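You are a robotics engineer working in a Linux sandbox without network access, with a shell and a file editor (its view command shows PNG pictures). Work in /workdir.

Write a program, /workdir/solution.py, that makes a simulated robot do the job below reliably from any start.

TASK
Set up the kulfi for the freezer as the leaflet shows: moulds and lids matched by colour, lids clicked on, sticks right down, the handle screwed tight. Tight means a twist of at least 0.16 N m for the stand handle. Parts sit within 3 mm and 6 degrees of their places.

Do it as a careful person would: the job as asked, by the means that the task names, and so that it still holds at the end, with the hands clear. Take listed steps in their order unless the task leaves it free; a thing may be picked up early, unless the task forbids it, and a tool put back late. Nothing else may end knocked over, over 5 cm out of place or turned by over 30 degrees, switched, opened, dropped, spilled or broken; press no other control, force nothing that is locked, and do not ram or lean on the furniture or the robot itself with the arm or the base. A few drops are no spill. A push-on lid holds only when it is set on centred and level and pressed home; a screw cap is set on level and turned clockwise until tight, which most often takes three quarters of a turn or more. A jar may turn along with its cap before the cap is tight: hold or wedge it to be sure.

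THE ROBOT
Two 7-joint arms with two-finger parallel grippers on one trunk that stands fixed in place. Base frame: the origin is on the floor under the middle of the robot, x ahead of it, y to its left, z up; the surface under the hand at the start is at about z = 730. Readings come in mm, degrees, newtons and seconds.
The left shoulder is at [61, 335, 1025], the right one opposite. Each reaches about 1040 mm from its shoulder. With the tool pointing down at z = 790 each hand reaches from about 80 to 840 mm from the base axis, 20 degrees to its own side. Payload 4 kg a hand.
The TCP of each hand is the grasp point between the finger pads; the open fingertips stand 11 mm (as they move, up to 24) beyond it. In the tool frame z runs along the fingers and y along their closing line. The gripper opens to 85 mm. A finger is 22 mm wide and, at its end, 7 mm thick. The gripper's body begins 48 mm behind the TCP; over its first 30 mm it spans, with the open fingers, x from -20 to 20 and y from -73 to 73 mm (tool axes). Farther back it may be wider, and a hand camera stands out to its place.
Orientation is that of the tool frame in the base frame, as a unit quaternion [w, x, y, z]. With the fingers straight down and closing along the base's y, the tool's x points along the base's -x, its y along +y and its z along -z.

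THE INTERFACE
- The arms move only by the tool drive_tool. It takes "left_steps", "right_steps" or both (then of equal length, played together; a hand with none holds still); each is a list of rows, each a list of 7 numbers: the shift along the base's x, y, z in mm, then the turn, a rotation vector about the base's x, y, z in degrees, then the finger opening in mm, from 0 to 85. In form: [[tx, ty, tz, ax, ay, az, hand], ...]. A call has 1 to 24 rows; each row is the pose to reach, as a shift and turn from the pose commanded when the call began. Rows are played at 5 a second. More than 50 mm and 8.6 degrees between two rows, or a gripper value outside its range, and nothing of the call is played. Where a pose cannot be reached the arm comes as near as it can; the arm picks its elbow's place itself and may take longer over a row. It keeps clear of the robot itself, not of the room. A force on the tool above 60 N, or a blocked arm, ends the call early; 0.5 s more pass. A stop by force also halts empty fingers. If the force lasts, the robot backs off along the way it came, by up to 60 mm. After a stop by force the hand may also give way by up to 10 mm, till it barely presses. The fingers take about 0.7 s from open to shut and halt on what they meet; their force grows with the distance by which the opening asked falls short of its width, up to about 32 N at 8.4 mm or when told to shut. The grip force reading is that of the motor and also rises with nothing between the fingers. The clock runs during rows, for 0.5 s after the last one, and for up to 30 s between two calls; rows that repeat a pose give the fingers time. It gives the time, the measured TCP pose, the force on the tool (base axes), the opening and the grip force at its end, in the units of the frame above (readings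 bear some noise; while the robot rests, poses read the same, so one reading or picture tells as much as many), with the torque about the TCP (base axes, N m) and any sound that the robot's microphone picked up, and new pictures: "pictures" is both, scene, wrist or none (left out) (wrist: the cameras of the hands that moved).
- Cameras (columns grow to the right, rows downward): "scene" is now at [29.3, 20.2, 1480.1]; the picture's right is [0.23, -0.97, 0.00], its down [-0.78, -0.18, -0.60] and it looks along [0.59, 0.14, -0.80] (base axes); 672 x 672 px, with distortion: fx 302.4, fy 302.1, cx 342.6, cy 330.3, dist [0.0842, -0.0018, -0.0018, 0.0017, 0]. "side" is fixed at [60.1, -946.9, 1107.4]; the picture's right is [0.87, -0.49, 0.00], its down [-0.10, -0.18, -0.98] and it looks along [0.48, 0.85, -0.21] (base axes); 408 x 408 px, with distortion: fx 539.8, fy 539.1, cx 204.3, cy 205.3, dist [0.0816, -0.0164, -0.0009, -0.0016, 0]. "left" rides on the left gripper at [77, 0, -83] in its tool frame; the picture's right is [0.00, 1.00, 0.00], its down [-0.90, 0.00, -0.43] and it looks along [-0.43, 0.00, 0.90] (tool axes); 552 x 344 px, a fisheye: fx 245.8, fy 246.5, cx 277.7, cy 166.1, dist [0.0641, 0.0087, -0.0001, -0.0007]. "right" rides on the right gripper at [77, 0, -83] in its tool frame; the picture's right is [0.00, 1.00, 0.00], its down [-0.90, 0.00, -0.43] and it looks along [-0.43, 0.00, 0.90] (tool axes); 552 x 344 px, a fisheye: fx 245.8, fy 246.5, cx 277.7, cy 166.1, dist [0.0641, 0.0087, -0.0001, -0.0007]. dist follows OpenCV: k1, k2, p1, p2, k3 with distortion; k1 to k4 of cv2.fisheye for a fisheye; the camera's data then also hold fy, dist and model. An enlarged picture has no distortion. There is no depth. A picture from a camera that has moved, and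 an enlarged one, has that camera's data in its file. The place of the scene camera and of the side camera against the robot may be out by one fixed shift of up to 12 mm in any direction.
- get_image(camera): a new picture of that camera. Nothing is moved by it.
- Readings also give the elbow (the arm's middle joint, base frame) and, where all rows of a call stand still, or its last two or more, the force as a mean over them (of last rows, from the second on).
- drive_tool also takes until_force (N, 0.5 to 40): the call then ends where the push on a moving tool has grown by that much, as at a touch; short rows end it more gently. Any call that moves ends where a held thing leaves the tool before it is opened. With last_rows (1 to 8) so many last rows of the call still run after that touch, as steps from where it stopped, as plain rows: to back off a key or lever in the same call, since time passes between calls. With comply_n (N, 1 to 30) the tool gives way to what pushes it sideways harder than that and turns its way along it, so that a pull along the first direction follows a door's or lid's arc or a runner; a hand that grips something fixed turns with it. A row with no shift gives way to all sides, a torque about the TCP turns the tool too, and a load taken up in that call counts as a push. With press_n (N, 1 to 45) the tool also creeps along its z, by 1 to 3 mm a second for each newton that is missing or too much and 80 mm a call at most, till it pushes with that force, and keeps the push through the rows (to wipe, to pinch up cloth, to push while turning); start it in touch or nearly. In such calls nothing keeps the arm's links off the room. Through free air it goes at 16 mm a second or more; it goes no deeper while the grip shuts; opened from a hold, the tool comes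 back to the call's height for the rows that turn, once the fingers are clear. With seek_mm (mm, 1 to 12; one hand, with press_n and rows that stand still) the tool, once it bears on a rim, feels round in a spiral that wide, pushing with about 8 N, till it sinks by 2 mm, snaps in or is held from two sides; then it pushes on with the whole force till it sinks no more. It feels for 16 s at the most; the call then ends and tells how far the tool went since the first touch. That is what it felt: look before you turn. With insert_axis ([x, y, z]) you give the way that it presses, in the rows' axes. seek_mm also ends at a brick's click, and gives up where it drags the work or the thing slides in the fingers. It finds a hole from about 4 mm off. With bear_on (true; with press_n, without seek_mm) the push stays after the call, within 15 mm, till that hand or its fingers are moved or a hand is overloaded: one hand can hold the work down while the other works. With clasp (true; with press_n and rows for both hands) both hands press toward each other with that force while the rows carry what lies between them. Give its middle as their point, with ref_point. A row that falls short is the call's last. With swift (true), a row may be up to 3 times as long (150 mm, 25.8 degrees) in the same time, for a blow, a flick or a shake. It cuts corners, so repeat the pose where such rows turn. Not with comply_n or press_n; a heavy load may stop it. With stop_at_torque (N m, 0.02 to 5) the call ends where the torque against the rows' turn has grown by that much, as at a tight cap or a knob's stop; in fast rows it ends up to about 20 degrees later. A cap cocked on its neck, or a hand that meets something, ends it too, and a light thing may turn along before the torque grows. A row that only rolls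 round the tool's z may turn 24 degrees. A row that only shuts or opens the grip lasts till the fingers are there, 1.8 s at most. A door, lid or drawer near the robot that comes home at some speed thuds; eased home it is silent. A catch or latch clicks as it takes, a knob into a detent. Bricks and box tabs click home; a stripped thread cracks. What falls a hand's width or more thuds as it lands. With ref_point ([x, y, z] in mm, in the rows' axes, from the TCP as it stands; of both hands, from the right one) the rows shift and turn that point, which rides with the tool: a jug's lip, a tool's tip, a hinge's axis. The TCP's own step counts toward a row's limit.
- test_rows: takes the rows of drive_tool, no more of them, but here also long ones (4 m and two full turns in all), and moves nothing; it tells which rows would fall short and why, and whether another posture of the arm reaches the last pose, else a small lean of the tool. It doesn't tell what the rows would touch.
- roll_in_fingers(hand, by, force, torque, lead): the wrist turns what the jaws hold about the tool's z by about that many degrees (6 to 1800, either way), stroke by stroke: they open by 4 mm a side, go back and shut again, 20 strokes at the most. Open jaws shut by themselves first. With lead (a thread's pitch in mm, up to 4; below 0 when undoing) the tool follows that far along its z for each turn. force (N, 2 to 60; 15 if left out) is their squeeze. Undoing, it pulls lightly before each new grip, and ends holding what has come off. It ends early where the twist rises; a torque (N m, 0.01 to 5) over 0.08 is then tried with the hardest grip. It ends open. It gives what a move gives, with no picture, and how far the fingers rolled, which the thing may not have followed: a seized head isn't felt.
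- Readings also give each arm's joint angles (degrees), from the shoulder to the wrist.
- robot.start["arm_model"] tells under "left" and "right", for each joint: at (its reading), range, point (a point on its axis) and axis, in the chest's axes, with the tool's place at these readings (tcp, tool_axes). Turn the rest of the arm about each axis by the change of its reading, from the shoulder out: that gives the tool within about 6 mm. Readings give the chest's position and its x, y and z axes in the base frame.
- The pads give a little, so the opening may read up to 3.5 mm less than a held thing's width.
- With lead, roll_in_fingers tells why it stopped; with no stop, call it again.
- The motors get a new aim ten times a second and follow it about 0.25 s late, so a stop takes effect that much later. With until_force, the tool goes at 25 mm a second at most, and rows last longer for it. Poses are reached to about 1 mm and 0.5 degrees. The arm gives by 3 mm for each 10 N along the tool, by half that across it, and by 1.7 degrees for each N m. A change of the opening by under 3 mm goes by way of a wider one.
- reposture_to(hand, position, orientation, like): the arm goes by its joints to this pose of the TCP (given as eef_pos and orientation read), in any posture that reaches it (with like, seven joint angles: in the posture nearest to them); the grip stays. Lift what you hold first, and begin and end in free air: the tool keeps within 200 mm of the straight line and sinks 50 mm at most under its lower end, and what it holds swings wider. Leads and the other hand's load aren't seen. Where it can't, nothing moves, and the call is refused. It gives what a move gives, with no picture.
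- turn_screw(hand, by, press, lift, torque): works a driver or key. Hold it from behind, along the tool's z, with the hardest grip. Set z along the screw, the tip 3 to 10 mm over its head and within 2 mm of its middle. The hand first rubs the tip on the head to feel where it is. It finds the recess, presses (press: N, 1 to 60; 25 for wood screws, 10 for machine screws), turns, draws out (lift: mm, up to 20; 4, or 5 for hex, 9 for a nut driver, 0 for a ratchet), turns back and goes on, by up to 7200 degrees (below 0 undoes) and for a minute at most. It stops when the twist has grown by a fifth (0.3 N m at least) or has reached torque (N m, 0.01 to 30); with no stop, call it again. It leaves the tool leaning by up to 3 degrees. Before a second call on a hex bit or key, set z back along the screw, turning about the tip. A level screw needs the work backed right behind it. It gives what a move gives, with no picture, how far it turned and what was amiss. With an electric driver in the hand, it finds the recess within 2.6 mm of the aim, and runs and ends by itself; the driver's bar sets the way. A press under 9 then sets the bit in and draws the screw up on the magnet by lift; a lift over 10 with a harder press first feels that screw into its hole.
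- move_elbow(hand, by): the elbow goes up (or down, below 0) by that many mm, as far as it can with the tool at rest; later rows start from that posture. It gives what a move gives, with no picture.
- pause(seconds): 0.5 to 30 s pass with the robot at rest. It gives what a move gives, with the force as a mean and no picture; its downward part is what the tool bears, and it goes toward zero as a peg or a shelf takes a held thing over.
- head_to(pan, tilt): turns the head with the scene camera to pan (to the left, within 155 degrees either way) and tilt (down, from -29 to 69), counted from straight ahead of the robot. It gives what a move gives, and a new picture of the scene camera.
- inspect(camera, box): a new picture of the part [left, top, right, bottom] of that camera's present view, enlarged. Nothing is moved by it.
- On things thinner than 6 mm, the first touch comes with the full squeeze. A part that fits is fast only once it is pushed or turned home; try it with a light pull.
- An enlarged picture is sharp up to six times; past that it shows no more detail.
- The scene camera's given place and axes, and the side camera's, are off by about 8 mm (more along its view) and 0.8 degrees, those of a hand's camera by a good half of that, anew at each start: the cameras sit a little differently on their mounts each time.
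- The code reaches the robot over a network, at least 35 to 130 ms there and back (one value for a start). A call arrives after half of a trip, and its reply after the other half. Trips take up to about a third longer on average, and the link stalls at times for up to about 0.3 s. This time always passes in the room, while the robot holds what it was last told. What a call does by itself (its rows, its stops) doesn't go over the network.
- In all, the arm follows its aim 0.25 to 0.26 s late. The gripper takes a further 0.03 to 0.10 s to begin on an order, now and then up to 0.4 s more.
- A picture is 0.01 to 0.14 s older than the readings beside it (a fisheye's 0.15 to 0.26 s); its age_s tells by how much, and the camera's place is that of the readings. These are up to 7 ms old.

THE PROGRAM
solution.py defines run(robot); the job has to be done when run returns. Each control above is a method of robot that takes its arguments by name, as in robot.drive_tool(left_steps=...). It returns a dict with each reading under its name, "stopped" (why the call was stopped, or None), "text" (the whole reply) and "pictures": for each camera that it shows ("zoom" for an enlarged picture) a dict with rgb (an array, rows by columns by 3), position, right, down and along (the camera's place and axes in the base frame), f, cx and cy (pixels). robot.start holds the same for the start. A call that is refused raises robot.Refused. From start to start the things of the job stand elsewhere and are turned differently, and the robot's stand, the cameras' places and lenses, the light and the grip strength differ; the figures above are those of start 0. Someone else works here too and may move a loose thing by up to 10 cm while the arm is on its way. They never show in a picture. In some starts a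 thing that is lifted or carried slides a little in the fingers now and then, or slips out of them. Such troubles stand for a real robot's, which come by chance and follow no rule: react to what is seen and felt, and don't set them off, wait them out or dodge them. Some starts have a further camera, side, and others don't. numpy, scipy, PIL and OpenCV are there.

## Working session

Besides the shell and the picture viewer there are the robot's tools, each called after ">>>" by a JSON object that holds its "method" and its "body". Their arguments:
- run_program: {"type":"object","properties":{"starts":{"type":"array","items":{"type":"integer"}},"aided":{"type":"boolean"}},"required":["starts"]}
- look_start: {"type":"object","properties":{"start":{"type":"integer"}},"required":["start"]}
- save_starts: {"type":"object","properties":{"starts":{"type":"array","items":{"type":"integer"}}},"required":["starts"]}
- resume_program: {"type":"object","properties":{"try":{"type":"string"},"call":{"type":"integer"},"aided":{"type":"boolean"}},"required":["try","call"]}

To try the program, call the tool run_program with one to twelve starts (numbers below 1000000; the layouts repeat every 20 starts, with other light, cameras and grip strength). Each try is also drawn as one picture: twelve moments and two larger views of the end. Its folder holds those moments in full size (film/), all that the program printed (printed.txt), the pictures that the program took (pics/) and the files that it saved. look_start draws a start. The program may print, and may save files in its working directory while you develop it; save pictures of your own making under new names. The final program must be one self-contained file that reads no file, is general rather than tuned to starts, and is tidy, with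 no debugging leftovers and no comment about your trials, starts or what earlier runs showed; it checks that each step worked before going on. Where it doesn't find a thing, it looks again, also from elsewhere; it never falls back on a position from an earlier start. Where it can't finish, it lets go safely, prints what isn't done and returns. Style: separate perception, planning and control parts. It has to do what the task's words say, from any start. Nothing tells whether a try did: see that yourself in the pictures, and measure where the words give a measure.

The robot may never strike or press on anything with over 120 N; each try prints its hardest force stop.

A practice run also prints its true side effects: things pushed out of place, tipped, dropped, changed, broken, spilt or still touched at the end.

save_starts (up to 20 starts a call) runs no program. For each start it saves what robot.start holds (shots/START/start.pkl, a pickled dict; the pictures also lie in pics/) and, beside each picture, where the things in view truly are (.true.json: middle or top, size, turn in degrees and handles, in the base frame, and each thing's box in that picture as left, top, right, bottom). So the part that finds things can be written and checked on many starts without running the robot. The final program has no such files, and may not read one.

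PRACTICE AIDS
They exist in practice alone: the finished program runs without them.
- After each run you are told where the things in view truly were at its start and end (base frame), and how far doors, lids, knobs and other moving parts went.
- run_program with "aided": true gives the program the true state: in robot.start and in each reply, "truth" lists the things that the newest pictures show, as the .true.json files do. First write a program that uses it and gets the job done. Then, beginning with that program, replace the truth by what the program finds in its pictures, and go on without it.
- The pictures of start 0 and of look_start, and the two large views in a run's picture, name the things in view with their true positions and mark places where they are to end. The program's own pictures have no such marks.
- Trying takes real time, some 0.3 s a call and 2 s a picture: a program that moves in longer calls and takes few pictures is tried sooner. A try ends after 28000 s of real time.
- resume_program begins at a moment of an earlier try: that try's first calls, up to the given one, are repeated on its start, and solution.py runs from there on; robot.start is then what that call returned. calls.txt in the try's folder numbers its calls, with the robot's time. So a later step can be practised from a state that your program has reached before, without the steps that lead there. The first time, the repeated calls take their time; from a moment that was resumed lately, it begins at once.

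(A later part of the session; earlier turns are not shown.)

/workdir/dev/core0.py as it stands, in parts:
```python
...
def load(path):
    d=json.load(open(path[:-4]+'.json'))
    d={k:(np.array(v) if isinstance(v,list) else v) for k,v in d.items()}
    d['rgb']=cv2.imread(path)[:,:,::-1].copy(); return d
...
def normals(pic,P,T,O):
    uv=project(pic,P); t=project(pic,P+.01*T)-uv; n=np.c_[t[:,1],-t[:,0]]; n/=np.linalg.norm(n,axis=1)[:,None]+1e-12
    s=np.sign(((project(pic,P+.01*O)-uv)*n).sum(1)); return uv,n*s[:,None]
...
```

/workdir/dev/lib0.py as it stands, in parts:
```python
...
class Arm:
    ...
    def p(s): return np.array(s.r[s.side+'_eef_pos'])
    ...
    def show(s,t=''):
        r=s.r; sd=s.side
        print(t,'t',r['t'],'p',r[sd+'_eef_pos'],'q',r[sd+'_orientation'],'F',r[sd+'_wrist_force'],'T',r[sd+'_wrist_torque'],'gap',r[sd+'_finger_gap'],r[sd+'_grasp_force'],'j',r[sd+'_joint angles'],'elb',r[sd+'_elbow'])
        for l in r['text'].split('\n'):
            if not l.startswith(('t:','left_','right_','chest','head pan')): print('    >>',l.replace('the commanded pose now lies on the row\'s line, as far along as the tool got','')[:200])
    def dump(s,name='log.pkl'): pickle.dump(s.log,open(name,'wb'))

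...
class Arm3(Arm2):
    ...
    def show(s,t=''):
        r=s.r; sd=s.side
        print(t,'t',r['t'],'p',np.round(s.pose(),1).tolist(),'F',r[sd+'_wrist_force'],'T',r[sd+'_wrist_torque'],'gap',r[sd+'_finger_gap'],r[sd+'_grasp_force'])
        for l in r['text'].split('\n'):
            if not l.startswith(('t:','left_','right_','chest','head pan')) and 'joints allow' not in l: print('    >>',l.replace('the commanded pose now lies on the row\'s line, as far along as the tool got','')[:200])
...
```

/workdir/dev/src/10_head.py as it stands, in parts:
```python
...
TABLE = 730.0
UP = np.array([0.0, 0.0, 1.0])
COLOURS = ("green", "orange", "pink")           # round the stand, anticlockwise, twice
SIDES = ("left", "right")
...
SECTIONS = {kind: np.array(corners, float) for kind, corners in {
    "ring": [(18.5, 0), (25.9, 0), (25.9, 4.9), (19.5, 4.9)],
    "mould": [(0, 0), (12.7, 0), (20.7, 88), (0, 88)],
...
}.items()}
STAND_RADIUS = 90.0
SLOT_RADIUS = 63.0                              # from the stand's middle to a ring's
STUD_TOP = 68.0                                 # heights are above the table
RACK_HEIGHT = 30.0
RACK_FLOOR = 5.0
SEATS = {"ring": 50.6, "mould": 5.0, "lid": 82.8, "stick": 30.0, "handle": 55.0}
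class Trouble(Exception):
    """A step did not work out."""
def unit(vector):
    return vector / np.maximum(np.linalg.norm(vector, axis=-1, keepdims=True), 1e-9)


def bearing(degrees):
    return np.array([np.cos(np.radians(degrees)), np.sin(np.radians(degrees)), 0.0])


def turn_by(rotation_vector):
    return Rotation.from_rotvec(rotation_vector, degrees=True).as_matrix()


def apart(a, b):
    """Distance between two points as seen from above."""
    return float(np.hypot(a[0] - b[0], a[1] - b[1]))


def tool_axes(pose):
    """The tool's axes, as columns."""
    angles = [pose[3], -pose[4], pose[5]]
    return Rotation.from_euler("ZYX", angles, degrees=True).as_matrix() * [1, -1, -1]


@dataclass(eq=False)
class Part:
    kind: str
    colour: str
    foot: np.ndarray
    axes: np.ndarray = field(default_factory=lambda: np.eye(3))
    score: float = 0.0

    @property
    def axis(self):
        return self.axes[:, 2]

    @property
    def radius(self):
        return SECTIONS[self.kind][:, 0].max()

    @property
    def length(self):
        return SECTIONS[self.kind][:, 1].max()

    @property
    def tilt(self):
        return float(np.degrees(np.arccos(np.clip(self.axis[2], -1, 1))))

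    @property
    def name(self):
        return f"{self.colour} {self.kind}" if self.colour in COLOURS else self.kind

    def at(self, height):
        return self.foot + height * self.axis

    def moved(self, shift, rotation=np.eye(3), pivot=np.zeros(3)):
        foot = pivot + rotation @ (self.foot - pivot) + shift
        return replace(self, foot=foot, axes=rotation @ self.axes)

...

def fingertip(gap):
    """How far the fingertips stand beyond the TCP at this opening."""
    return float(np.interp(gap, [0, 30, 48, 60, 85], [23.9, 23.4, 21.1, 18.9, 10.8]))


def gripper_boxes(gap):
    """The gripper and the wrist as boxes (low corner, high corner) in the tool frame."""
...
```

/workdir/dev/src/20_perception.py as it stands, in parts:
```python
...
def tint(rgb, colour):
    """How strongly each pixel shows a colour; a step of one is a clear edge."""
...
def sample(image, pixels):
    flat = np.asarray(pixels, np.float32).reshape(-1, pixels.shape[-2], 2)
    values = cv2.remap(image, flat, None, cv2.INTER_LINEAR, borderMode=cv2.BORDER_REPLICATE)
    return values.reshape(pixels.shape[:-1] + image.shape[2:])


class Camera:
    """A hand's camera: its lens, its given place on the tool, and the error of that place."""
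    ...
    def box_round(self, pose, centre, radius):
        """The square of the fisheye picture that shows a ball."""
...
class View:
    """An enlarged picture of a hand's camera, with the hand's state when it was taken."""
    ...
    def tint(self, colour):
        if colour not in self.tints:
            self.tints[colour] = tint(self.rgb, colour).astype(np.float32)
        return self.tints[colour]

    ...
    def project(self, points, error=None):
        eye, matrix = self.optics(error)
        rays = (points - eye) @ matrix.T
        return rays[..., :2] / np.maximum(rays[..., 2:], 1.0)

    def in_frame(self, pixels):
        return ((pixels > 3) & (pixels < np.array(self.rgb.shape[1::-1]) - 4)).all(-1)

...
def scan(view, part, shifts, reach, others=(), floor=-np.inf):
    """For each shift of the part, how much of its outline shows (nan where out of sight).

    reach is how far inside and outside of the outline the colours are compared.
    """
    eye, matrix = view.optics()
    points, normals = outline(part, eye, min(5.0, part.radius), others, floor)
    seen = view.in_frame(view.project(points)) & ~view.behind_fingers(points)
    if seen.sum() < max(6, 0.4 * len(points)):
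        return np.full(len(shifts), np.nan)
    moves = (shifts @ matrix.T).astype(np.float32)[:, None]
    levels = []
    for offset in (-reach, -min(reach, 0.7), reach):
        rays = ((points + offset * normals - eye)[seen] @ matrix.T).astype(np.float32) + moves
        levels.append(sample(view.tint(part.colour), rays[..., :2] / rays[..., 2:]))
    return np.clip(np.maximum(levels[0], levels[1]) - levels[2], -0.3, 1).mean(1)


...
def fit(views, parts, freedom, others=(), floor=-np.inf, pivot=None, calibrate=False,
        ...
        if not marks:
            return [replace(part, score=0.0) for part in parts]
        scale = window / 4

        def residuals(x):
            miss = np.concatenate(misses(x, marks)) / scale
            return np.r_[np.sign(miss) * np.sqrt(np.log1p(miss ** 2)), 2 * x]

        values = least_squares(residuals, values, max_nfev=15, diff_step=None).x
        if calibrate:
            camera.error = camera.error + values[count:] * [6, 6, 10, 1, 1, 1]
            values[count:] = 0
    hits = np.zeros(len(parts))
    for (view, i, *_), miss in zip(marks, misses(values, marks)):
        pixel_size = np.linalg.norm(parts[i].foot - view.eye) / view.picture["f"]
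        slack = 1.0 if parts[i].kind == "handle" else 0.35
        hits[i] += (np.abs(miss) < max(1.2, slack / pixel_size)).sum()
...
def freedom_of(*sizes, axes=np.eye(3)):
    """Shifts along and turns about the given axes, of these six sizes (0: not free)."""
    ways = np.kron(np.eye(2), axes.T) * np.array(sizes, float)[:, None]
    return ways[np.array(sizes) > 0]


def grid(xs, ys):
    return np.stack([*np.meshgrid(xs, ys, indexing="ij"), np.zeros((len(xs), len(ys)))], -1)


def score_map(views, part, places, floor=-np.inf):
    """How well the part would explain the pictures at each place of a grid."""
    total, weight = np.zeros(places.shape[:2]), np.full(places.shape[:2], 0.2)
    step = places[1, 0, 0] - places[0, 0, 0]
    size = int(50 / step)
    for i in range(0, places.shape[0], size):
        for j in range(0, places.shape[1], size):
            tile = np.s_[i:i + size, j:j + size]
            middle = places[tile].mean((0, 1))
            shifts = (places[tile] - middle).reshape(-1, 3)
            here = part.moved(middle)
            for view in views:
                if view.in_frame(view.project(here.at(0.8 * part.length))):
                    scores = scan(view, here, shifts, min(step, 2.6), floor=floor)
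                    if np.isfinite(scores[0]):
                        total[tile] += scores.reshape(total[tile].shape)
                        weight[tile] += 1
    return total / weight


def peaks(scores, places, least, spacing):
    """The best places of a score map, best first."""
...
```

```bash
cd /workdir/dev/src; python3 - <<'E'
s=open('10_head.py').read()
s=s.replace('''    "ring": [(18.5, 0)''','''    "base": [(0, 0), (90, 0), (90, 4), (0, 4)],
    "ring": [(18.5, 0)''').replace("STAND_RADIUS = 90.0\n","")
s=s.replace('''def fingertip(gap):''','''@dataclass
class Stand:
    middle: np.ndarray
    yaw: float
    slots: list = field(default_factory=lambda: [[] for _ in range(6)])     # the kinds in each
    has_handle: bool = False

    def seat(self, kind, slot):
        """A part in its place."""
        if kind == "handle":
            return Part(kind, "white", self.middle + SEATS[kind] * UP)
        foot = self.middle + SLOT_RADIUS * bearing(self.yaw + 60 * slot) + SEATS[kind] * UP
        return Part(kind, "straw" if kind == "stick" else COLOURS[slot % 3], foot)

    def frame(self):
        return [Part("base", "white", self.middle)] + [self.seat("ring", k) for k in range(6)]

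    def contents(self):
        parts = [self.seat(kind, k) for k in range(6) for kind in self.slots[k]]
        return parts + [self.seat("handle", None)] * self.has_handle

    def follow(self, base):
        """Takes over the place of the base, as fitted from frame()."""
        self.middle = base.foot
        self.yaw += float(np.degrees(np.arctan2(base.axes[1, 0], base.axes[0, 0])))


def fingertip(gap):''')
open('10_head.py','w').write(s)
s=open('20_perception.py').read()
s=s.replace('''    return np.clip(np.maximum(levels[0], levels[1]) - levels[2], -0.3, 1).mean(1)
''','''    contrast = np.clip(np.maximum(levels[0], levels[1]) - levels[2], -0.3, 1)
    rightward = normals[seen] @ np.cross(part.axis, eye - part.foot) > 0
    halves = [contrast[:, half].mean(1) for half in (rightward, ~rightward) if half.any()]
    return 0.5 * contrast.mean(1) + 0.5 * np.min(halves, 0)
''').replace(", diff_step=None","")
s=s.replace('''def score_map(views, part, places, floor=-np.inf):''','''def score_map(views, part, places, others=(), floor=-np.inf):''').replace("min(step, 2.6), floor=floor)","min(step, 2.6), others, floor)")
s+='''def hidden_below(part):
    """The height under which a standing part may be hidden by a rack."""
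    return TABLE + RACK_HEIGHT + 2 if part.kind in ("mould", "stick", "handle") else -np.inf


def fit_standing(views, part, others=()):
    """Fits a part that stands on the table or in a rack."""
    rise, tilt = {"mould": (3, 0), "lid": (0.5, 0), "stick": (1, 2), "handle": (2, 1)}[part.kind]
    return fit(views, [part], freedom_of(4, 4, rise, tilt, tilt, 0), others, hidden_below(part),
               pivot=part.at(part.length), windows=(6, 4, 2.5))[0]


def find_stand(views, stand, places):
    """Searches a grid of places, at every turn, for the six rings or what stands in them."""
    maps, layers = {}, []
    for slot, kinds in enumerate(stand.slots):
        top = stand.seat((["ring"] + kinds[:2])[-1], slot)
        if top.name not in maps:
            top = replace(top, foot=top.foot * UP)
            scores = score_map(views, top, places, floor=top.at(top.length - 25)[2])
            maps[top.name] = cv2.dilate(scores, np.ones((3, 3)))
        layers.append(maps[top.name])
    step = places[1, 0, 0] - places[0, 0, 0]
    best = (0.0, None, 0.0)
    for yaw in np.arange(0, 360, 3):
        offsets = [np.round(SLOT_RADIUS * bearing(yaw + 60 * k)[:2] / step) for k in range(6)]
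        total = np.mean([np.roll(layer, -offset.astype(int), (0, 1))
                         for layer, offset in zip(layers, offsets)], 0)
        total = cv2.GaussianBlur(total, (0, 0), 0.8)
        if total.max() > best[0]:
            best = (total.max(), places[np.unravel_index(total.argmax(), total.shape)], yaw)
    if best[0] < 0.45:
        raise Trouble("the stand is not in sight")
    stand.middle, stand.yaw = best[1] + TABLE * UP, float(best[2])


def fit_stand(views, stand, others=(), calibrate=False, windows=(12, 6, 3, 2.5)):
    """Fits the stand's base and rings, and takes the result over if it is a good one."""
    frame = fit(views, stand.frame(), freedom_of(5, 5, 0, 0, 0, 4), [*stand.contents(), *others],
                calibrate=calibrate, windows=windows)
    scores = sorted(part.score for part in frame)
    if np.mean(scores[-3:]) < 0.5:
        return False
    stand.follow(frame[0])
    return True


def find_standing(views, stand, places):
    """All parts that stand on the table or in the racks, the surest of each kind first."""
    found = []

    def take(part, scores, least):
        for place, score in peaks(scores, places, least, 2 * part.radius + 10):
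            here = part.moved(place)
            crowded = any(apart(here.foot, other.foot) < here.radius + other.radius - 3
                          for other in (*found, stand.frame()[0]))
            if not crowded:
                here = fit_standing(views, here, [*found, *stand.frame(), *stand.contents()])
                if here.score > 0.45:
                    found.append(replace(here, score=(here.score + score) / 2))

    for colour in COLOURS:
        lid = Part("lid", colour, TABLE * UP)
        take(lid, score_map(views, lid, places), 0.55)
    foot = (TABLE + RACK_FLOOR / 2) * UP
    filled = score_map(views, Part("filling", "white", foot), places)
    moulds = [Part("mould", colour, foot) for colour in COLOURS]
    walls = [cv2.dilate(score_map(views, mould, places, floor=hidden_below(mould)), np.ones((3, 3)))
             for mould in moulds]
    for mould, wall in zip(moulds, walls):
        take(mould, (wall >= np.max(walls, 0)) * (0.6 * filled + 0.4 * wall), 0.5)
    handle = Part("handle", "white", foot)
    take(handle, score_map(views, handle, places, floor=hidden_below(handle)), 0.4)
    stick = Part("stick", "straw", (TABLE + RACK_FLOOR) * UP)
    take(stick, score_map(views, stick, places, floor=TABLE + 70), 0.4)
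    return sorted(found, key=lambda part: -part.score)


def find_board(views, stand, places):
    """The leaflet, as upright columns (x, y, radius, top): a wide pale area that leans back."""
    lightest = np.full(places.shape[:2], np.inf)
    for view in views:
        pixels = view.project(places + TABLE * UP)
        level = np.where(view.in_frame(pixels), sample(view.tint("white"), pixels), np.nan)
        ahead = places[..., 0] > stand.middle[0] - SLOT_RADIUS
        lightest = np.fmin(lightest, level - np.nanpercentile(level[ahead], 25))
    pale = (lightest > 1.2) & np.isfinite(lightest) & (places[..., 0] > stand.middle[0])
    pale &= np.linalg.norm((places - stand.middle)[..., :2], axis=-1) > 105
    step = places[1, 0, 0] - places[0, 0, 0]
    count, labels, stats, _ = cv2.connectedComponentsWithStats(pale.astype(np.uint8))
    if count < 2 or stats[1:, cv2.CC_STAT_AREA].max() * step ** 2 < 10000:
        return np.zeros((0, 4))
    board = labels == 1 + stats[1:, cv2.CC_STAT_AREA].argmax()
    board = np.maximum.accumulate(board, 0)
    depth = np.cumsum(board, 0) * step
    every = np.s_[::int(15 / step), ::int(15 / step)]
    keep = board[every] & (depth[every] < 150)
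    tops = TABLE + np.minimum(20 + 2.4 * depth[every][keep], 280)
    return np.c_[places[every][keep][:, :2], np.full(len(tops), 11.0), tops]


def find_near(view, part, others, floor=-np.inf, radius=10):
    """Shifts a part to the best match within a few mm, as a start for a fit."""
    span = np.arange(-radius, radius + 0.1)
    shifts = grid(span, span).reshape(-1, 3)
    scores = scan(view, part, shifts, 1.5, others, floor)
    if not np.isfinite(scores[0]):
        return part
    return part.moved(shifts[np.argmax(scores - 0.005 * np.linalg.norm(shifts, axis=1))])


def find_held(view, part, grip_point, others):
    """The pose of a part in the fingers, which may have slid or swung round the grip."""
    axes = tool_axes(view.pose)
    span = np.arange(-12, 12.1, 1.2)
    shifts = grid(span, span).reshape(-1, 3) @ axes[:, [0, 2, 1]].T
    best = (-np.inf, part)
    step = min(5.0, 130 / part.length)
    for swing in step * np.arange(-int(25 / step), int(25 / step) + 1):
        swung = part.moved(0, turn_by(swing * axes[:, 1]), grip_point)
        scores = scan(view, swung, shifts, 1.5, others)
        scores = np.nan_to_num(scores) - 0.008 * np.linalg.norm(shifts, axis=1) - 0.005 * abs(swing)
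        if scores.max() > best[0]:
            best = (scores.max(), swung.moved(shifts[scores.argmax()]))
    return fit([view], [best[1]], freedom_of(3, 2, 3, 1.5, 4, 0, axes=axes), others,
               pivot=grip_point, windows=(8, 5, 3, 2.5))[0]


'''
open('20_perception.py','w').write(s)
E
cat > 30_planning.py <<'E'
# ======================================================================================
# Planning: which hand, which grip and which way, clear of everything that was seen
# ======================================================================================

WRIST = 309.5                                   # from the TCP back to the wrist joint
REACH = 727.0                                   # from the shoulder to the wrist joint


@dataclass(frozen=True)
class Grip:
    height: float                               # of the grip, above the part's foot
    depth: float                                # of the grip, beyond the TCP
    width: float                                # the opening that is read with the part held
    wide: float                                 # the opening for coming down over the part
    loose: float                                # the opening for letting go
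    entry: float                                # how far above its seat the part first meets it
    standoff: float                             # how far back the hand stands to see the seat


GRIPS = {"mould": Grip(86, 4, 39.5, 58, 50, 51, 45),
         "lid": Grip(6.5, 0, 48, 62, 55, 10.5, 60),
         "stick": Grip(113, 10, 5.7, 22, 16, 72, 0),
         "handle": Grip(109, 12, 30.6, 48, 44, 13, 0)}


def grip_offset(kind, lean):
    """Where the grip lies in the tool frame. A lid is taken with the pads' lowest corner."""
    grip = GRIPS[kind]
    if kind != "lid":
        return np.array([0.0, 0.0, grip.depth])
    across = -7 * min(1.0, lean / 35)
    below = grip.height - 2.0 - (11 + across) * np.sin(np.radians(lean))
    return np.array([across, 0.0, fingertip(grip.width) - below / np.cos(np.radians(lean))])


def grip_pose(part, yaw, lean):
    pose = np.array([0, 0, 0, yaw, lean, 0.0])
    pose[:3] = part.at(GRIPS[part.kind].height) - tool_axes(pose) @ grip_offset(part.kind, lean)
    return pose


def shifted(pose, shift):
    return pose + np.r_[shift, 0, 0, 0]


def pose_from(position, axes, near_yaw):
    yaw, pitch, roll = Rotation.from_matrix(axes * [1, -1, -1]).as_euler("ZYX", degrees=True)
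    return np.r_[position, near_yaw + (yaw - near_yaw + 180) % 360 - 180, -pitch, roll]


def heading(shoulder, point):
    return float(np.degrees(np.arctan2(point[1] - shoulder[1], point[0] - shoulder[0])))


def stretch(shoulder, pose):
    return float(np.linalg.norm(pose[:3] - WRIST * tool_axes(pose)[:, 2] - shoulder))


def gripper_points(gap):
    """Points on the faces of the gripper's boxes, in the tool frame."""
    points = []
    for low, high in gripper_boxes(gap):
        spacing = 7 if high[2] > -30 else 16
        counts = np.ceil((high - low) / spacing).astype(int) + 1
        cells = np.stack(np.meshgrid(*map(np.linspace, low, high, counts)), -1).reshape(-1, 3)
        points.append(cells[((cells == low) | (cells == high)).any(1)])
    return np.concatenate(points)


def columns_of(parts):
    """Upright columns (x, y, radius, top) that enclose the parts and their racks."""
    columns = []
    for part in parts:
        if part.tilt > 10:
            columns += [(*part.at(h)[:2], part.radius + 2, part.at(h)[2] + part.radius)
                        for h in np.linspace(0, part.length, 9)]
        elif part.kind == "lid":
            columns += [(*part.foot[:2], part.radius, part.foot[2] + 12),
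                        (*part.foot[:2], 9, part.foot[2] + part.length)]
        else:
            top = part.at(part.length)
            columns.append((*top[:2], part.radius + apart(top, part.foot) / 2, top[2]))
            if part.kind == "stick":
                columns.append((*part.foot[:2], 27, TABLE + RACK_HEIGHT))
    return np.array(columns).reshape(-1, 4)


def gaps_to(points, columns):
    """How far each point is beside and above each of the columns that are near."""
    low, high = points.min(0) - 60, points.max(0) + 60
    near = columns[((columns[:, :2] + columns[:, 2:3] > low[:2])
                    & (columns[:, :2] - columns[:, 2:3] < high[:2])).all(1)]
    beside = np.hypot(points[:, :1] - near[:, 0], points[:, 1:2] - near[:, 1]) - near[:, 2]
    return beside, points[:, 2:] - near[:, 3]


def clearance(pose, body, columns):
    """The least distance of the tool's points from the columns, at this pose and above it."""
    points = body @ tool_axes(pose).T + pose[:3]
    points = points[points[:, 2] < columns[:, 3].max() + 30]
    return float(np.maximum(*gaps_to(points, columns)).min(initial=30)) if len(points) else 30.0


def best_yaw(shoulder, part, lean, gap, lift, columns, shun=()):
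    """(cost, pose) of the best way to have the fingers on a part at this lean."""
    body, best = gripper_points(gap), (np.inf, None)
    ahead = heading(shoulder, part.foot)
    for turn in sorted(range(-90, 91, 10), key=abs):
        pose = grip_pose(part, ahead + turn, lean)
        reach = max(stretch(shoulder, pose), stretch(shoulder, shifted(pose, lift * UP)))
        cost = 0.03 * abs(turn) + 0.12 * max(0.0, reach - 690)
        cost += sum(8 * max(0.0, 1 - abs(pose[3] - yaw) / 45) for yaw in shun)
        if reach < REACH and cost < best[0]:
            room = clearance(pose, body, columns)
            cost += 0.12 * max(0.0, 12 - room) ** 2
            if room > 0.5 and cost < best[0]:
                best = (cost, pose)
    return best


def screw_stroke(shoulder, handle, lean):
    """The widest stroke in which the hand can turn the handle at this lean (0: none)."""
    ahead = heading(shoulder, handle.foot)
    for stroke in (180, 120, 90, 60):
        ends = [grip_pose(handle, ahead + side * stroke / 2, lean) for side in (-1, 1)]
        if max(stretch(shoulder, shifted(pose, 6 * UP)) for pose in ends) < REACH - 15:
            return stroke
    return 0


def plan_transfer(shoulders, part, seat, columns, shun=()):
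    """(cost, side, pose at the part, pose at its seat) of the best way to put a part in."""
    grip, plans = GRIPS[part.kind], []
    lifts = {"mould": (100, 110), "lid": (130, 70), "stick": (130, 130), "handle": (120, 115)}
    for side, shoulder in shoulders.items():
        for lean in range(0, 56, 5):
            cost = 0.15 * abs(lean - 15) + 0.01 * max(0, lean - 25) ** 2
            if part.kind == "handle":
                stroke = screw_stroke(shoulder, seat, lean)
                cost = 0.1 * lean + 600 / stroke if stroke else np.inf
            if plans and cost > min(plan[0] for plan in plans):
                continue
            at_part = best_yaw(shoulder, part, lean, grip.wide, lifts[part.kind][0], columns, shun)
            if np.isfinite(cost + at_part[0]):
                at_seat = best_yaw(shoulder, seat, lean, grip.loose, lifts[part.kind][1], columns)
                if np.isfinite(at_seat[0]):
                    plans.append((cost + at_part[0] + at_seat[0], side, at_part[1], at_seat[1]))
    if not plans:
        raise Trouble(f"there is no way to take the {part.name} to its place")
    return min(plans, key=lambda plan: plan[0])


def plan_way(start, goal, body, columns):
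    """Waypoints to a pose: up as far as need be, across, and straight down."""
    nearer, farther = sorted((start, goal), key=lambda pose: pose[0])
    ways = []
    for corners in ([start, goal], [start, np.r_[nearer[0], farther[1:]], goal]):
        height = 0.0
        for a, b in zip(corners, corners[1:]):
            count = int(max(apart(a, b) / 15, np.abs(b - a)[3:].max() / 8)) + 2
            for pose in np.linspace(a, b, count):
                points = body @ tool_axes(pose).T + pose[:3] * [1, 1, 0]
                points = points[points[:, 2] < 170]
                beside, above = gaps_to(points, columns)
                height = max(height, TABLE + RACK_HEIGHT + 15 - points[:, 2].min(),
                             15 - above[beside < 12].min(initial=np.inf))
        way = [np.r_[pose[:2], max(pose[2], height), pose[3:]] for pose in corners]
        ways.append((height + 40 * len(corners), way + [goal]))
    return min(ways, key=lambda way: way[0])[1]


def plan_look(shoulder, camera, target, distance, lean, spin):
    """A pose that has the target in the picture, leaning out farther if the reach needs it."""
    sight = camera.axes[2] - 0.14 * camera.axes[1]
    for lean in range(lean, 66, 5):
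        axes = tool_axes([0, 0, 0, heading(shoulder, target), lean, 0]) @ turn_by(-spin * UP)
        position = target - axes @ (camera.offset + distance * unit(sight))
        pose = pose_from(position, axes, 0.0)
        if stretch(shoulder, pose) < REACH - 25 and position[2] > TABLE + 190:
            return pose
    return None


E
cat > 40_control.py <<'E'
# ======================================================================================
# Control: one hand
# ======================================================================================

class Slipped(Trouble):
    """What the hand held is gone."""


class Hand:
    def __init__(self, robot, side, readings):
        self.robot, self.side, self.readings = robot, side, readings
        model = robot.start["arm_model"][side]
        chest = np.array(readings["chest axes"]).T
        self.shoulder = readings["chest position"] + chest @ model["point"][1]
        self.yaw = 0.0
        self.yaw = self.pose[3]
        middle_yaw = self.yaw - model["at"][6] * np.sign(model["axis"][6][2])
        self.yaw -= 360 * round(middle_yaw / 360)           # keeps the last joint off its ends
        self.camera = Camera(robot.start["pictures"][side], self.pose)
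        self.opening = min(self.read("finger_gap"), 85.0)
        self.load = None                                    # the part held, in the tool frame
        self.parked = False

    def read(self, name):
        return np.array(self.readings[f"{self.side}_{name}"], float)

    @property
    def pose(self):
        axes = Rotation.from_quat(np.roll(self.read("orientation"), -1)).as_matrix()
        return pose_from(self.read("eef_pos"), axes, self.yaw)

    @property
    def held(self):
        pose = self.pose
        return self.load.moved(pose[:3], tool_axes(pose))

    @held.setter
    def held(self, part):
        pose = self.pose
        self.load = part.moved(-pose[:3], tool_axes(pose).T, pose[:3])

    def body(self):
        """Points on the gripper and on its load, in the tool frame."""
        if self.load is None:
            return gripper_points(self.opening)
        rims = [self.load.at(height) + self.load.radius * self.load.axes @ bearing(angle)
                for height in np.linspace(0, self.load.length, 6) for angle in range(0, 360, 30)]
        return np.r_[gripper_points(GRIPS[self.load.kind].width), rims]

    def drive(self, poses, **options):
        """Plays up to 24 poses as one call, and returns the reply."""
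        now = self.pose
        back = tool_axes(now).T
        rows = [[*(pose[:3] - now[:3]), *Rotation.from_matrix(tool_axes(pose) @ back).as_rotvec(True),
                 self.opening] for pose in poses]
        reply = self.robot.drive_tool(**{f"{self.side}_steps": np.array(rows).tolist()}, **options)
        self.readings.update(reply)
        self.parked = False
        self.yaw = min(poses, key=lambda pose: abs((pose[3] - self.pose[3] + 180) % 360 - 180))[3]
        if self.load is not None and self.read("finger_gap") < GRIPS[self.load.kind].width - 4:
            lost, self.load = self.held, None
            raise Slipped(f"the {lost.name} slipped out of the {self.side} hand")
        return reply

    def follow(self, waypoints, step=45.0, turn=7.5, rest=0, **options):
        """Goes through the waypoints in straight lines. Returns why it stopped short, if it did."""
        poses, last = [], self.pose
        for pose in waypoints:
            change = pose - last
            length = max(np.linalg.norm(change[:3]) / step, np.linalg.norm(change[3:]) / turn)
            if length > 0.02 or pose is waypoints[-1]:
                poses += list(np.linspace(last, pose, int(length) + 2)[1:])
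                last = pose
        poses += poses[-1:] * rest
        for first in range(0, len(poses), 24):
            piece = poses[first:first + 24]
            stopped = self.drive(piece, **options)["stopped"]
            miss = np.abs(piece[-1] - self.pose)
            if stopped or miss[:3].max() > 4 or miss[3:].max() > 3:
                return stopped or "out of reach"
        return None

    def go(self, *waypoints, **options):
        stopped = self.follow(waypoints, **options)
        if stopped:
            raise Trouble(f"the {self.side} hand was stopped: {stopped}")

    def trim(self, pose, tolerance):
        """Corrects what the last move fell short by."""
        for _ in range(4):
            if apart(pose, self.pose) < tolerance:
                break
            self.drive([pose, pose])

    def set_fingers(self, opening):
        self.opening = opening
        if opening > 0:
            self.load = None
        self.drive([self.pose])

    def look(self, centre=None, radius=0.0):
        """An enlarged picture of a ball; with none, of all that lies beyond the fingers."""
        middle = int(self.camera.lens["cx"])
        box = [middle - 140, 0, middle + 140, 280]
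        if centre is not None:
            box = self.camera.box_round(self.pose, centre, radius)
        picture = self.robot.inspect(camera=self.side, box=box)["pictures"]["zoom"]
        return View(picture, self.camera, self.pose, float(self.read("finger_gap")))


E
cat > 50_job.py <<'E'
# ======================================================================================
# Control: the job
# ======================================================================================

SEARCH_AREA = grid(np.arange(450, 1060, 2.5), np.arange(-450, 780, 2.5))
STATIONS = {"left": [(520, 480, 1130, 0, 32, 0), (630, 330, 1090, 0, 8, 0), (520, 160, 1130, 0, 32, 0)],
            "right": [(630, -250, 1090, 0, 8, 0), (520, -160, 1130, 0, 32, 0), (620, -30, 1080, 0, 8, 0)]}
PARKS = {"left": (400, 430, 1120, 0, 25, 0), "right": (400, -430, 1120, 0, 25, 0)}
SETTLE = 3                                      # rows at rest before a picture
TIGHT = 0.35                                    # N m, with a good margin over the 0.16 asked for


class Job:
    def __init__(self, robot):
        readings = dict(robot.start)
        self.hands = {side: Hand(robot, side, readings) for side in SIDES}
        self.stand = Stand(np.zeros(3), 0.0)
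        self.loose = []
        self.board = np.zeros((0, 4))
        self.calibrated = set()

    # ---- getting about -----------------------------------------------------------------

    def scenery(self, but=None):
        parts = [*self.stand.frame(), *self.stand.contents(), *self.loose]
        return [part for part in parts if part is not but]

    def columns(self, but=None):
        stud = (*self.stand.middle[:2], 14, TABLE + STUD_TOP)
        return np.r_[columns_of(self.scenery(but)), [stud], self.board]

    def travel(self, hand, goal, **options):
        goal = np.array(goal, float)
        hand.go(*plan_way(hand.pose, goal, hand.body(), self.columns()), **options)

    def park(self, hand):
        if not hand.parked:
            self.travel(hand, PARKS[hand.side])
            hand.parked = True

    def take_turn(self, side):
        """Gets the other hand out of the way."""
        for hand in self.hands.values():
            if hand.side != side:
                self.park(hand)
        return self.hands[side]

    # ---- looking round -----------------------------------------------------------------

    def survey(self):
        """Looks at the whole table with both hands and finds everything anew."""
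        views = []
        for side in reversed(SIDES):
            hand = self.take_turn(side)
            hand.opening = 85.0
            for station in STATIONS[side]:
                self.travel(hand, station, rest=SETTLE)
                views.append(hand.look())
            if side not in self.calibrated:
                self.calibrate(hand, views)
        find_stand(views, self.stand, SEARCH_AREA)
        fit_stand(views, self.stand, windows=(5, 3, 2.5))
        self.loose = find_standing(views, self.stand, SEARCH_AREA)
        self.board = find_board(views, self.stand, SEARCH_AREA)

    def calibrate(self, hand, views):
        """Finds how the hand's camera sits on its mount, from the stand seen in several ways."""
        find_stand(views, self.stand, SEARCH_AREA)
        views = [view for view in views if view.camera is hand.camera]
        rings = self.stand.middle + SEATS["ring"] * UP
        for distance, lean, spin in ((290, 5, 70), (250, 10, 0), (290, 5, -70)):
            pose = plan_look(hand.shoulder, hand.camera, rings, distance, lean, spin)
            if pose is not None:
                self.travel(hand, pose, rest=SETTLE)
                views.append(hand.look(rings, 115))
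        if not fit_stand(views, self.stand, calibrate=True, windows=(30, 20, 12, 6, 3, 2.5)):
            raise Trouble(f"the {hand.side} camera does not make out the stand")
        self.calibrated.add(hand.side)


def run(robot):
    job = Job(robot)
    job.survey()
E
cat > ../dbg.py <<'E'


# ---------------- development hooks ----------------
import pickle as _pk, time as _tm, traceback as _tb, json as _js
np.set_printoptions(suppress=True, precision=2, linewidth=220)
_LOG = open("log.txt", "w"); _S = {"n": 0, "r": None, "aided": False, "t0": _tm.time()}
def _log(*a):
    print("%6.1f" % (_S["r"]["t"] if _S["r"] else 0), *a, file=_LOG, flush=True)
def _p(p): return "%s(%.1f,%.1f,%.1f t%.1f s%.2f)" % (p.name, *p.foot, p.tilt, p.score)
_drive = Hand.drive
def _drive2(self, poses, **o):
    _S["r"] = self.readings
    try:
        r = _drive(self, poses, **o)
    finally:
        r = self.readings
        extra = [l[:150] for l in r["text"].split("\n") if not l.startswith(("t:", "left_", "right_", "chest", "head pan"))]
        _log(" drive", self.side[0], len(poses), o or "", "->", np.round(self.pose, 1), "miss", np.round((poses[-1] - self.pose)[:3], 1), "gap", float(self.read("finger_gap")), "F", self.read("wrist_force"), "Tz", float(self.read("wrist_torque")[2]), "elb", self.read("elbow").astype(int), *extra)
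    return r
Hand.drive = _drive2
_look = Hand.look
def _look2(self, *a, **k):
    v = _look(self, *a, **k); _S["n"] += 1; v.n = _S["n"]
    cv2.imwrite("v%03d.png" % v.n, v.picture["rgb"][:, :, ::-1])
    _pk.dump(dict(pic={k: x for k, x in v.picture.items() if k != "rgb"}, side=self.side, pose=v.pose, gap=v.gap, error=self.camera.error, load=None if self.load is None else vars(self.held), job=_state()), open("v%03d.pkl" % v.n, "wb"))
    _log("LOOK", v.n); return v
Hand.look = _look2
def _state():
    j = _S.get("job")
    return j and dict(stand=vars(j.stand), loose=[vars(p) for p in j.loose], board=j.board, errors={s: h.camera.error for s, h in j.hands.items()})
_init = Job.__init__
def _init2(self, robot):
    _init(self, robot); _S["job"] = self
Job.__init__ = _init2
_fit = fit
def fit(views, parts, *a, **k):
    r = _fit(views, parts, *a, **k)
    if len(parts) > 1: _log("   fit", [v.n for v in views], _p(r[0]), "moved", np.round(r[0].foot - parts[0].foot, 1), np.array([p.score for p in r]), views[0].camera.error if k.get("calibrate") else "")
    elif len(views) < 3: _log("   fit", [v.n for v in views], _p(r[0]), "moved", np.round(r[0].foot - parts[0].foot, 1), "axis", np.round(np.degrees(r[0].axis[:2]), 1))
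    return r
def _wrap(name, show=lambda self, r: ""):
    if not hasattr(Job, name): return
    f = getattr(Job, name)
    def g(self, *a, **k):
        _log(">>", name, *[_p(x) if isinstance(x, Part) else x.side if isinstance(x, Hand) else np.round(x, 1) if isinstance(x, np.ndarray) else x if isinstance(x, (int, str, float)) else "" for x in a])
        try: r = f(self, *a, **k)
        except Exception as e:
            _log("!!", name, type(e).__name__, e); raise
        _log("<<", name, show(self, r)); return r
    setattr(Job, name, g)
_wrap("survey", lambda s, r: "stand %s %.1f board %d " % (s.stand.middle, s.stand.yaw, len(s.board)) + " ".join(_p(p) for p in s.loose))
for _n in ("pick", "put_in", "insert", "screw", "tighten", "inspect", "stand_up", "recover", "set_down"): _wrap(_n)
_run = run
def run(robot):
    try: _run(robot)
    except Exception:
        _log(_tb.format_exc()); print(_tb.format_exc()[-600:])
    _log("real", _tm.time() - _S["t0"])
E
cat > ../build.sh <<'E'
#!/bin/bash
# build.sh [final] : joins the sources; without "final" the development hooks are appended
cd /workdir; cat dev/src/*.py > solution.py
[ "$1" = final ] || cat dev/dbg.py $1 >> solution.py
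python3 -m py_compile solution.py
E
chmod +x ../build.sh; ../build.sh
```

```text
(no output)
```

```bash
cd /workdir/dev/src; python3 - <<'E'
s=open('50_job.py').read()
s=s.replace("for side in reversed(SIDES):","for side in SIDES:").replace('''        find_stand(views, self.stand, SEARCH_AREA)
        views = [view''','''        if not self.calibrated:
            find_stand(views, self.stand, SEARCH_AREA)
        views = [view''')
open('50_job.py','w').write(s)
E
../build.sh
```

```text
(no output)
```

>>> {"method": "run_program", "body": {"starts": [1,2,9,16], "aided": true}}

```text
start 1: the program ran to its end; ended at 19 s after 9 calls; force stops 0; side effects: none; picture: runs/018_start1/film.png
truly, at the start (base frame, mm): kulfi stand middle [690.0, 253.0, 764.0], turned -87.0 degrees; green kulfi mould middle [753.0, 452.0, 774.0], turned -180.0 degrees; kulfi stick middle [552.0, 100.0, 798.0], turned -90.0 degrees; orange kulfi mould middle [517.0, 408.0, 774.0], turned -79.0 degrees; kulfi stick middle [552.0, 65.0, 798.0], turned -90.0 degrees; pink kulfi mould middle [521.0, 568.0, 774.0], turned 178.0 degrees; kulfi stick middle [552.0, 28.0, 798.0], turned -90.0 degrees; green kulfi mould middle [560.0, 468.0, 779.0], turned -90.0 degrees; kulfi stick middle [551.0, -8.0, 798.0], turned -90.0 degrees; orange kulfi mould middle [650.0, 390.0, 779.0], turned -90.0 degrees; kulfi stick middle [551.0, -44.0, 798.0], turned -90.0 degrees; pink kulfi mould middle [724.0, 577.0, 774.0], turned 75.0 degrees; kulfi stick middle [551.0, -80.0, 798.0], turned -90.0 degrees; green mould lid middle [706.0, -91.0, 739.0], turned 165.0 degrees; orange mould lid middle [672.0, 17.0, 739.0], turned 147.0 degrees; pink mould lid middle [741.0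, 101.0, 739.0], turned 163.0 degrees
truly, at the end (base frame, mm): kulfi stand middle [690.0, 253.0, 764.0], turned -87.0 degrees; green kulfi mould middle [753.0, 452.0, 774.0], turned -180.0 degrees; kulfi stick middle [552.0, 100.0, 798.0], turned -90.0 degrees; orange kulfi mould middle [517.0, 408.0, 774.0], turned -79.0 degrees; kulfi stick middle [552.0, 65.0, 798.0], turned -90.0 degrees; pink kulfi mould middle [521.0, 568.0, 774.0], turned 178.0 degrees; kulfi stick middle [552.0, 28.0, 798.0], turned -90.0 degrees; green kulfi mould middle [560.0, 468.0, 779.0], turned -90.0 degrees; kulfi stick middle [551.0, -8.0, 798.0], turned -90.0 degrees; orange kulfi mould middle [650.0, 390.0, 779.0], turned -90.0 degrees; kulfi stick middle [551.0, -44.0, 798.0], turned -90.0 degrees; pink kulfi mould middle [724.0, 577.0, 774.0], turned 75.0 degrees; kulfi stick middle [551.0, -80.0, 798.0], turned -90.0 degrees; green mould lid middle [706.0, -91.0, 739.0], turned 165.0 degrees; orange mould lid middle [672.0, 17.0, 739.0], turned 147.0 degrees; pink mould lid middle [741.0, 101.0, 739.0], turned 163.0 degrees
run
    try: _run(robot)
         ~~~~^^^^^^^
  File "solution.py", line 932, in run
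    job.survey()
    ~~~~~~~~~~^^
  File "solution.py", line 978, in g
    try: r = f(self, *a, **k)
             ~^^^^^^^^^^^^^^^
  File "solution.py", line 908, in survey
    self.calibrate(hand, views)
    ~~~~~~~~~~~~~~^^^^^^^^^^^^^
  File "solution.py", line 917, in calibrate
    find_stand(views, self.stand, SEARCH_AREA)
    ~~~~~~~~~~^^^^^^^^^^^^^^^^^^^^^^^^^^^^^^^^
  File "solution.py", line 460, in find_stand
    raise Trouble("the stand is not in sight")
<run_path>.Trouble: the stand is not in sight

start 2: the program ran to its end; ended at 19 s after 9 calls; force stops 0; side effects: none; picture: runs/018_start2/film.png
truly, at the start (base frame, mm): kulfi stand middle [694.0, 95.0, 764.0], turned -91.0 degrees; green kulfi mould middle [650.0, 318.0, 779.0], turned -90.0 degrees; kulfi stick middle [544.0, -69.0, 798.0], turned -87.0 degrees; orange kulfi mould middle [545.0, 160.0, 774.0], turned 106.0 degrees; kulfi stick middle [546.0, -105.0, 798.0], turned -87.0 degrees; pink kulfi mould middle [530.0, 484.0, 774.0], turned 147.0 degrees; kulfi stick middle [549.0, -141.0, 798.0], turned -87.0 degrees; green kulfi mould middle [560.0, 318.0, 779.0], turned -90.0 degrees; kulfi stick middle [551.0, -177.0, 798.0], turned -87.0 degrees; orange kulfi mould middle [717.0, 254.0, 774.0], turned -77.0 degrees; kulfi stick middle [553.0, -212.0, 798.0], turned -87.0 degrees; pink kulfi mould middle [773.0, 369.0, 774.0], turned 30.0 degrees; kulfi stick middle [555.0, -248.0, 798.0], turned -87.0 degrees; green mould lid middle [670.0, -248.0, 739.0], turned -72.0 degrees; orange mould lid middle [633.0, -171.0, 739.0], turned -177.0 degrees; pink mould lid middle [782.0, -63.0, 739.0], turned -53.0 degrees
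truly, at the end (base frame, mm): kulfi stand middle [694.0, 95.0, 764.0], turned -91.0 degrees; green kulfi mould middle [650.0, 318.0, 779.0], turned -90.0 degrees; kulfi stick middle [544.0, -69.0, 798.0], turned -87.0 degrees; orange kulfi mould middle [545.0, 160.0, 774.0], turned 106.0 degrees; kulfi stick middle [546.0, -105.0, 798.0], turned -87.0 degrees; pink kulfi mould middle [530.0, 484.0, 774.0], turned 147.0 degrees; kulfi stick middle [549.0, -141.0, 798.0], turned -87.0 degrees; green kulfi mould middle [560.0, 318.0, 779.0], turned -90.0 degrees; kulfi stick middle [551.0, -177.0, 798.0], turned -87.0 degrees; orange kulfi mould middle [717.0, 254.0, 774.0], turned -77.0 degrees; kulfi stick middle [553.0, -212.0, 798.0], turned -87.0 degrees; pink kulfi mould middle [773.0, 369.0, 774.0], turned 30.0 degrees; kulfi stick middle [555.0, -248.0, 798.0], turned -87.0 degrees; green mould lid middle [670.0, -248.0, 739.0], turned -72.0 degrees; orange mould lid middle [633.0, -171.0, 739.0], turned -177.0 degrees; pink mould lid middle [782.0, -63.0, 739.0], turned -53.0 degrees
run
    try: _run(robot)
         ~~~~^^^^^^^
  File "solution.py", line 932, in run
    job.survey()
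    ~~~~~~~~~~^^
  File "solution.py", line 978, in g
    try: r = f(self, *a, **k)
             ~^^^^^^^^^^^^^^^
  File "solution.py", line 908, in survey
    self.calibrate(hand, views)
    ~~~~~~~~~~~~~~^^^^^^^^^^^^^
  File "solution.py", line 917, in calibrate
    find_stand(views, self.stand, SEARCH_AREA)
    ~~~~~~~~~~^^^^^^^^^^^^^^^^^^^^^^^^^^^^^^^^
  File "solution.py", line 460, in find_stand
    raise Trouble("the stand is not in sight")
<run_path>.Trouble: the stand is not in sight

start 9: the program ran to its end; ended at 19 s after 9 calls; force stops 0; side effects: none; picture: runs/018_start9/film.png
truly, at the start (base frame, mm): kulfi stand middle [690.0, 240.0, 764.0], turned -90.0 degrees; green kulfi mould middle [650.0, 468.0, 779.0], turned -90.0 degrees; kulfi stick middle [585.0, 71.0, 798.0], turned -93.0 degrees; orange kulfi mould middle [554.0, 285.0, 774.0], turned 29.0 degrees; kulfi stick middle [583.0, 35.0, 798.0], turned -93.0 degrees; pink kulfi mould middle [625.0, 623.0, 774.0], turned -9.0 degrees; kulfi stick middle [581.0, -1.0, 798.0], turned -93.0 degrees; green kulfi mould middle [560.0, 468.0, 779.0], turned -90.0 degrees; kulfi stick middle [580.0, -37.0, 798.0], turned -93.0 degrees; orange kulfi mould middle [650.0, 390.0, 779.0], turned -90.0 degrees; kulfi stick middle [578.0, -73.0, 798.0], turned -93.0 degrees; pink kulfi mould middle [741.0, 427.0, 774.0], turned -114.0 degrees; kulfi stick middle [576.0, -109.0, 798.0], turned -93.0 degrees; green mould lid middle [654.0, -93.0, 739.0], turned -109.0 degrees; orange mould lid middle [670.0, 12.0, 739.0], turned -66.0 degrees; pink mould lid middle [757.0, 78.0, 739.0], turned 16.0 degrees
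truly, at the end (base frame, mm): kulfi stand middle [690.0, 240.0, 764.0], turned -90.0 degrees; green kulfi mould middle [650.0, 468.0, 779.0], turned -90.0 degrees; kulfi stick middle [585.0, 71.0, 798.0], turned -93.0 degrees; orange kulfi mould middle [554.0, 285.0, 774.0], turned 29.0 degrees; kulfi stick middle [583.0, 35.0, 798.0], turned -93.0 degrees; pink kulfi mould middle [625.0, 623.0, 774.0], turned -9.0 degrees; kulfi stick middle [581.0, -1.0, 798.0], turned -93.0 degrees; green kulfi mould middle [560.0, 468.0, 779.0], turned -90.0 degrees; kulfi stick middle [580.0, -37.0, 798.0], turned -93.0 degrees; orange kulfi mould middle [650.0, 390.0, 779.0], turned -90.0 degrees; kulfi stick middle [578.0, -73.0, 798.0], turned -93.0 degrees; pink kulfi mould middle [741.0, 427.0, 774.0], turned -114.0 degrees; kulfi stick middle [576.0, -109.0, 798.0], turned -93.0 degrees; green mould lid middle [654.0, -93.0, 739.0], turned -109.0 degrees; orange mould lid middle [670.0, 12.0, 739.0], turned -66.0 degrees; pink mould lid middle [757.0, 78.0, 739.0], turned 16.0 degrees
run
    try: _run(robot)
         ~~~~^^^^^^^
  File "solution.py", line 932, in run
    job.survey()
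    ~~~~~~~~~~^^
  File "solution.py", line 978, in g
    try: r = f(self, *a, **k)
             ~^^^^^^^^^^^^^^^
  File "solution.py", line 908, in survey
    self.calibrate(hand, views)
    ~~~~~~~~~~~~~~^^^^^^^^^^^^^
  File "solution.py", line 917, in calibrate
    find_stand(views, self.stand, SEARCH_AREA)
    ~~~~~~~~~~^^^^^^^^^^^^^^^^^^^^^^^^^^^^^^^^
  File "solution.py", line 460, in find_stand
    raise Trouble("the stand is not in sight")
<run_path>.Trouble: the stand is not in sight

start 16: the program ran to its end; ended at 19 s after 9 calls; force stops 0; side effects: none; picture: runs/018_start16/film.png
truly, at the start (base frame, mm): kulfi stand middle [605.0, 244.0, 764.0], turned 5.0 degrees; green kulfi mould middle [710.0, 432.0, 774.0], turned -45.0 degrees; kulfi stick middle [540.0, 69.0, 798.0], turned -88.0 degrees; orange kulfi mould middle [537.0, 411.0, 779.0], turned -94.0 degrees; kulfi stick middle [541.0, 34.0, 798.0], turned -88.0 degrees; pink kulfi mould middle [547.0, 567.0, 779.0], turned -94.0 degrees; kulfi stick middle [543.0, -3.0, 798.0], turned -88.0 degrees; green kulfi mould middle [542.0, 489.0, 779.0], turned -94.0 degrees; kulfi stick middle [544.0, -38.0, 798.0], turned -88.0 degrees; orange kulfi mould middle [627.0, 405.0, 779.0], turned -94.0 degrees; kulfi stick middle [545.0, -74.0, 798.0], turned -88.0 degrees; pink kulfi mould middle [677.0, 635.0, 774.0], turned 157.0 degrees; kulfi stick middle [546.0, -110.0, 798.0], turned -88.0 degrees; green mould lid middle [690.0, -74.0, 739.0], turned -108.0 degrees; orange mould lid middle [641.0, 0.0, 739.0], turned -175.0 degrees; pink mould lid middle [757.0, 92.0, 739.0], turned -10.0 degrees
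truly, at the end (base frame, mm): kulfi stand middle [605.0, 244.0, 764.0], turned 5.0 degrees; green kulfi mould middle [710.0, 432.0, 774.0], turned -45.0 degrees; kulfi stick middle [540.0, 69.0, 798.0], turned -88.0 degrees; orange kulfi mould middle [537.0, 411.0, 779.0], turned -94.0 degrees; kulfi stick middle [541.0, 34.0, 798.0], turned -88.0 degrees; pink kulfi mould middle [547.0, 567.0, 779.0], turned -94.0 degrees; kulfi stick middle [543.0, -3.0, 798.0], turned -88.0 degrees; green kulfi mould middle [542.0, 489.0, 779.0], turned -94.0 degrees; kulfi stick middle [544.0, -38.0, 798.0], turned -88.0 degrees; orange kulfi mould middle [627.0, 405.0, 779.0], turned -94.0 degrees; kulfi stick middle [545.0, -74.0, 798.0], turned -88.0 degrees; pink kulfi mould middle [677.0, 635.0, 774.0], turned 157.0 degrees; kulfi stick middle [546.0, -110.0, 798.0], turned -88.0 degrees; green mould lid middle [690.0, -74.0, 739.0], turned -108.0 degrees; orange mould lid middle [641.0, 0.0, 739.0], turned -175.0 degrees; pink mould lid middle [757.0, 92.0, 739.0], turned -10.0 degrees
run
    try: _run(robot)
         ~~~~^^^^^^^
  File "solution.py", line 932, in run
    job.survey()
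    ~~~~~~~~~~^^
  File "solution.py", line 978, in g
    try: r = f(self, *a, **k)
             ~^^^^^^^^^^^^^^^
  File "solution.py", line 908, in survey
    self.calibrate(hand, views)
    ~~~~~~~~~~~~~~^^^^^^^^^^^^^
  File "solution.py", line 917, in calibrate
    find_stand(views, self.stand, SEARCH_AREA)
    ~~~~~~~~~~^^^^^^^^^^^^^^^^^^^^^^^^^^^^^^^^
  File "solution.py", line 460, in find_stand
    raise Trouble("the stand is not in sight")
<run_path>.Trouble: the stand is not in sight
```

```bash
cd /workdir; cut -c1-330 runs/018_start2/log.txt | grep -v LOOK | head -40; grep -h "<< survey" runs/018*/log.txt
```

```text
   0.0 >> survey
   5.4  drive r 24  -> [ 407.2 -428.5 1114.3   -6.9   24.2   -0. ] miss [-1.  -0.3  0.7] gap 85.3 F [ 0.4 -0.3 -0.4] Tz 0.02 elb [ -32 -450 1418] right joints allow a turn about the tool's z of: [190.0, -240.0]
   6.4  drive r 2  -> [ 400.8 -430.8 1120.2   -0.3   24.8   -0. ] miss [-0.8  0.8 -0.2] gap 85.3 F [-0.5  0.6 -0.2] Tz 0.02 elb [ -39 -474 1407] right joints allow a turn about the tool's z of: [200.0, -230.0]
  11.8  drive l 24  -> [ 518.3  464.  1126.5   -6.9   30.7   -0.2] miss [-1.  -0.2 -0.4] gap 85.1 F [ 0.5 -0.1  0.2] Tz 0.01 elb [  87  343 1447] left joints allow a turn about the tool's z of: [130.0, -220.0]
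  13.4  drive l 5  -> [ 519.8  480.4 1129.9   -0.1   32.     0. ] miss [ 0.2 -0.4  0.1] gap 85.1 F [ 0.3 -0.1 -0.3] Tz 0.02 elb [  77  342 1442] left joints allow a turn about the tool's z of: [140.0, -210.0]
  15.9  drive l 9  -> [ 627.8  329.8 1088.9    0.1    8.     0.1] miss [2.2 0.2 1.1] gap 85.1 F [-0.7 -0.8  0.1] Tz 0.04 elb [ 273  316 1389] left joints allow a turn about the tool's z of: [190.0, -200.0]
  18.4  drive l 9  -> [ 522.1  161.  1131.     0.    32.     0. ] miss [-2.1 -1.  -1. ] gap 85.1 F [ 0.   0.  -0.4] Tz -0.01 elb [  89  319 1446] left joints allow a turn about the tool's z of: [210.0, -140.0]
  18.4 !! survey Trouble the stand is not in sight
  18.4 Traceback (most recent call last):
  File "solution.py", line 987, in run
    try: _run(robot)
         ~~~~^^^^^^^
  File "solution.py", line 932, in run
    job.survey()
    ~~~~~~~~~~^^
  File "solution.py", line 978, in g
    try: r = f(self, *a, **k)
             ~^^^^^^^^^^^^^^^
  File "solution.py", line 908, in survey
    self.calibrate(hand, views)
    ~~~~~~~~~~~~~~^^^^^^^^^^^^^
  File "solution.py", line 917, in calibrate
    find_stand(views, self.stand, SEARCH_AREA)
    ~~~~~~~~~~^^^^^^^^^^^^^^^^^^^^^^^^^^^^^^^^
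  File "solution.py", line 460, in find_stand
    raise Trouble("the stand is not in sight")
<run_path>.Trouble: the stand is not in sight

  18.4 real 47.77579951286316
```

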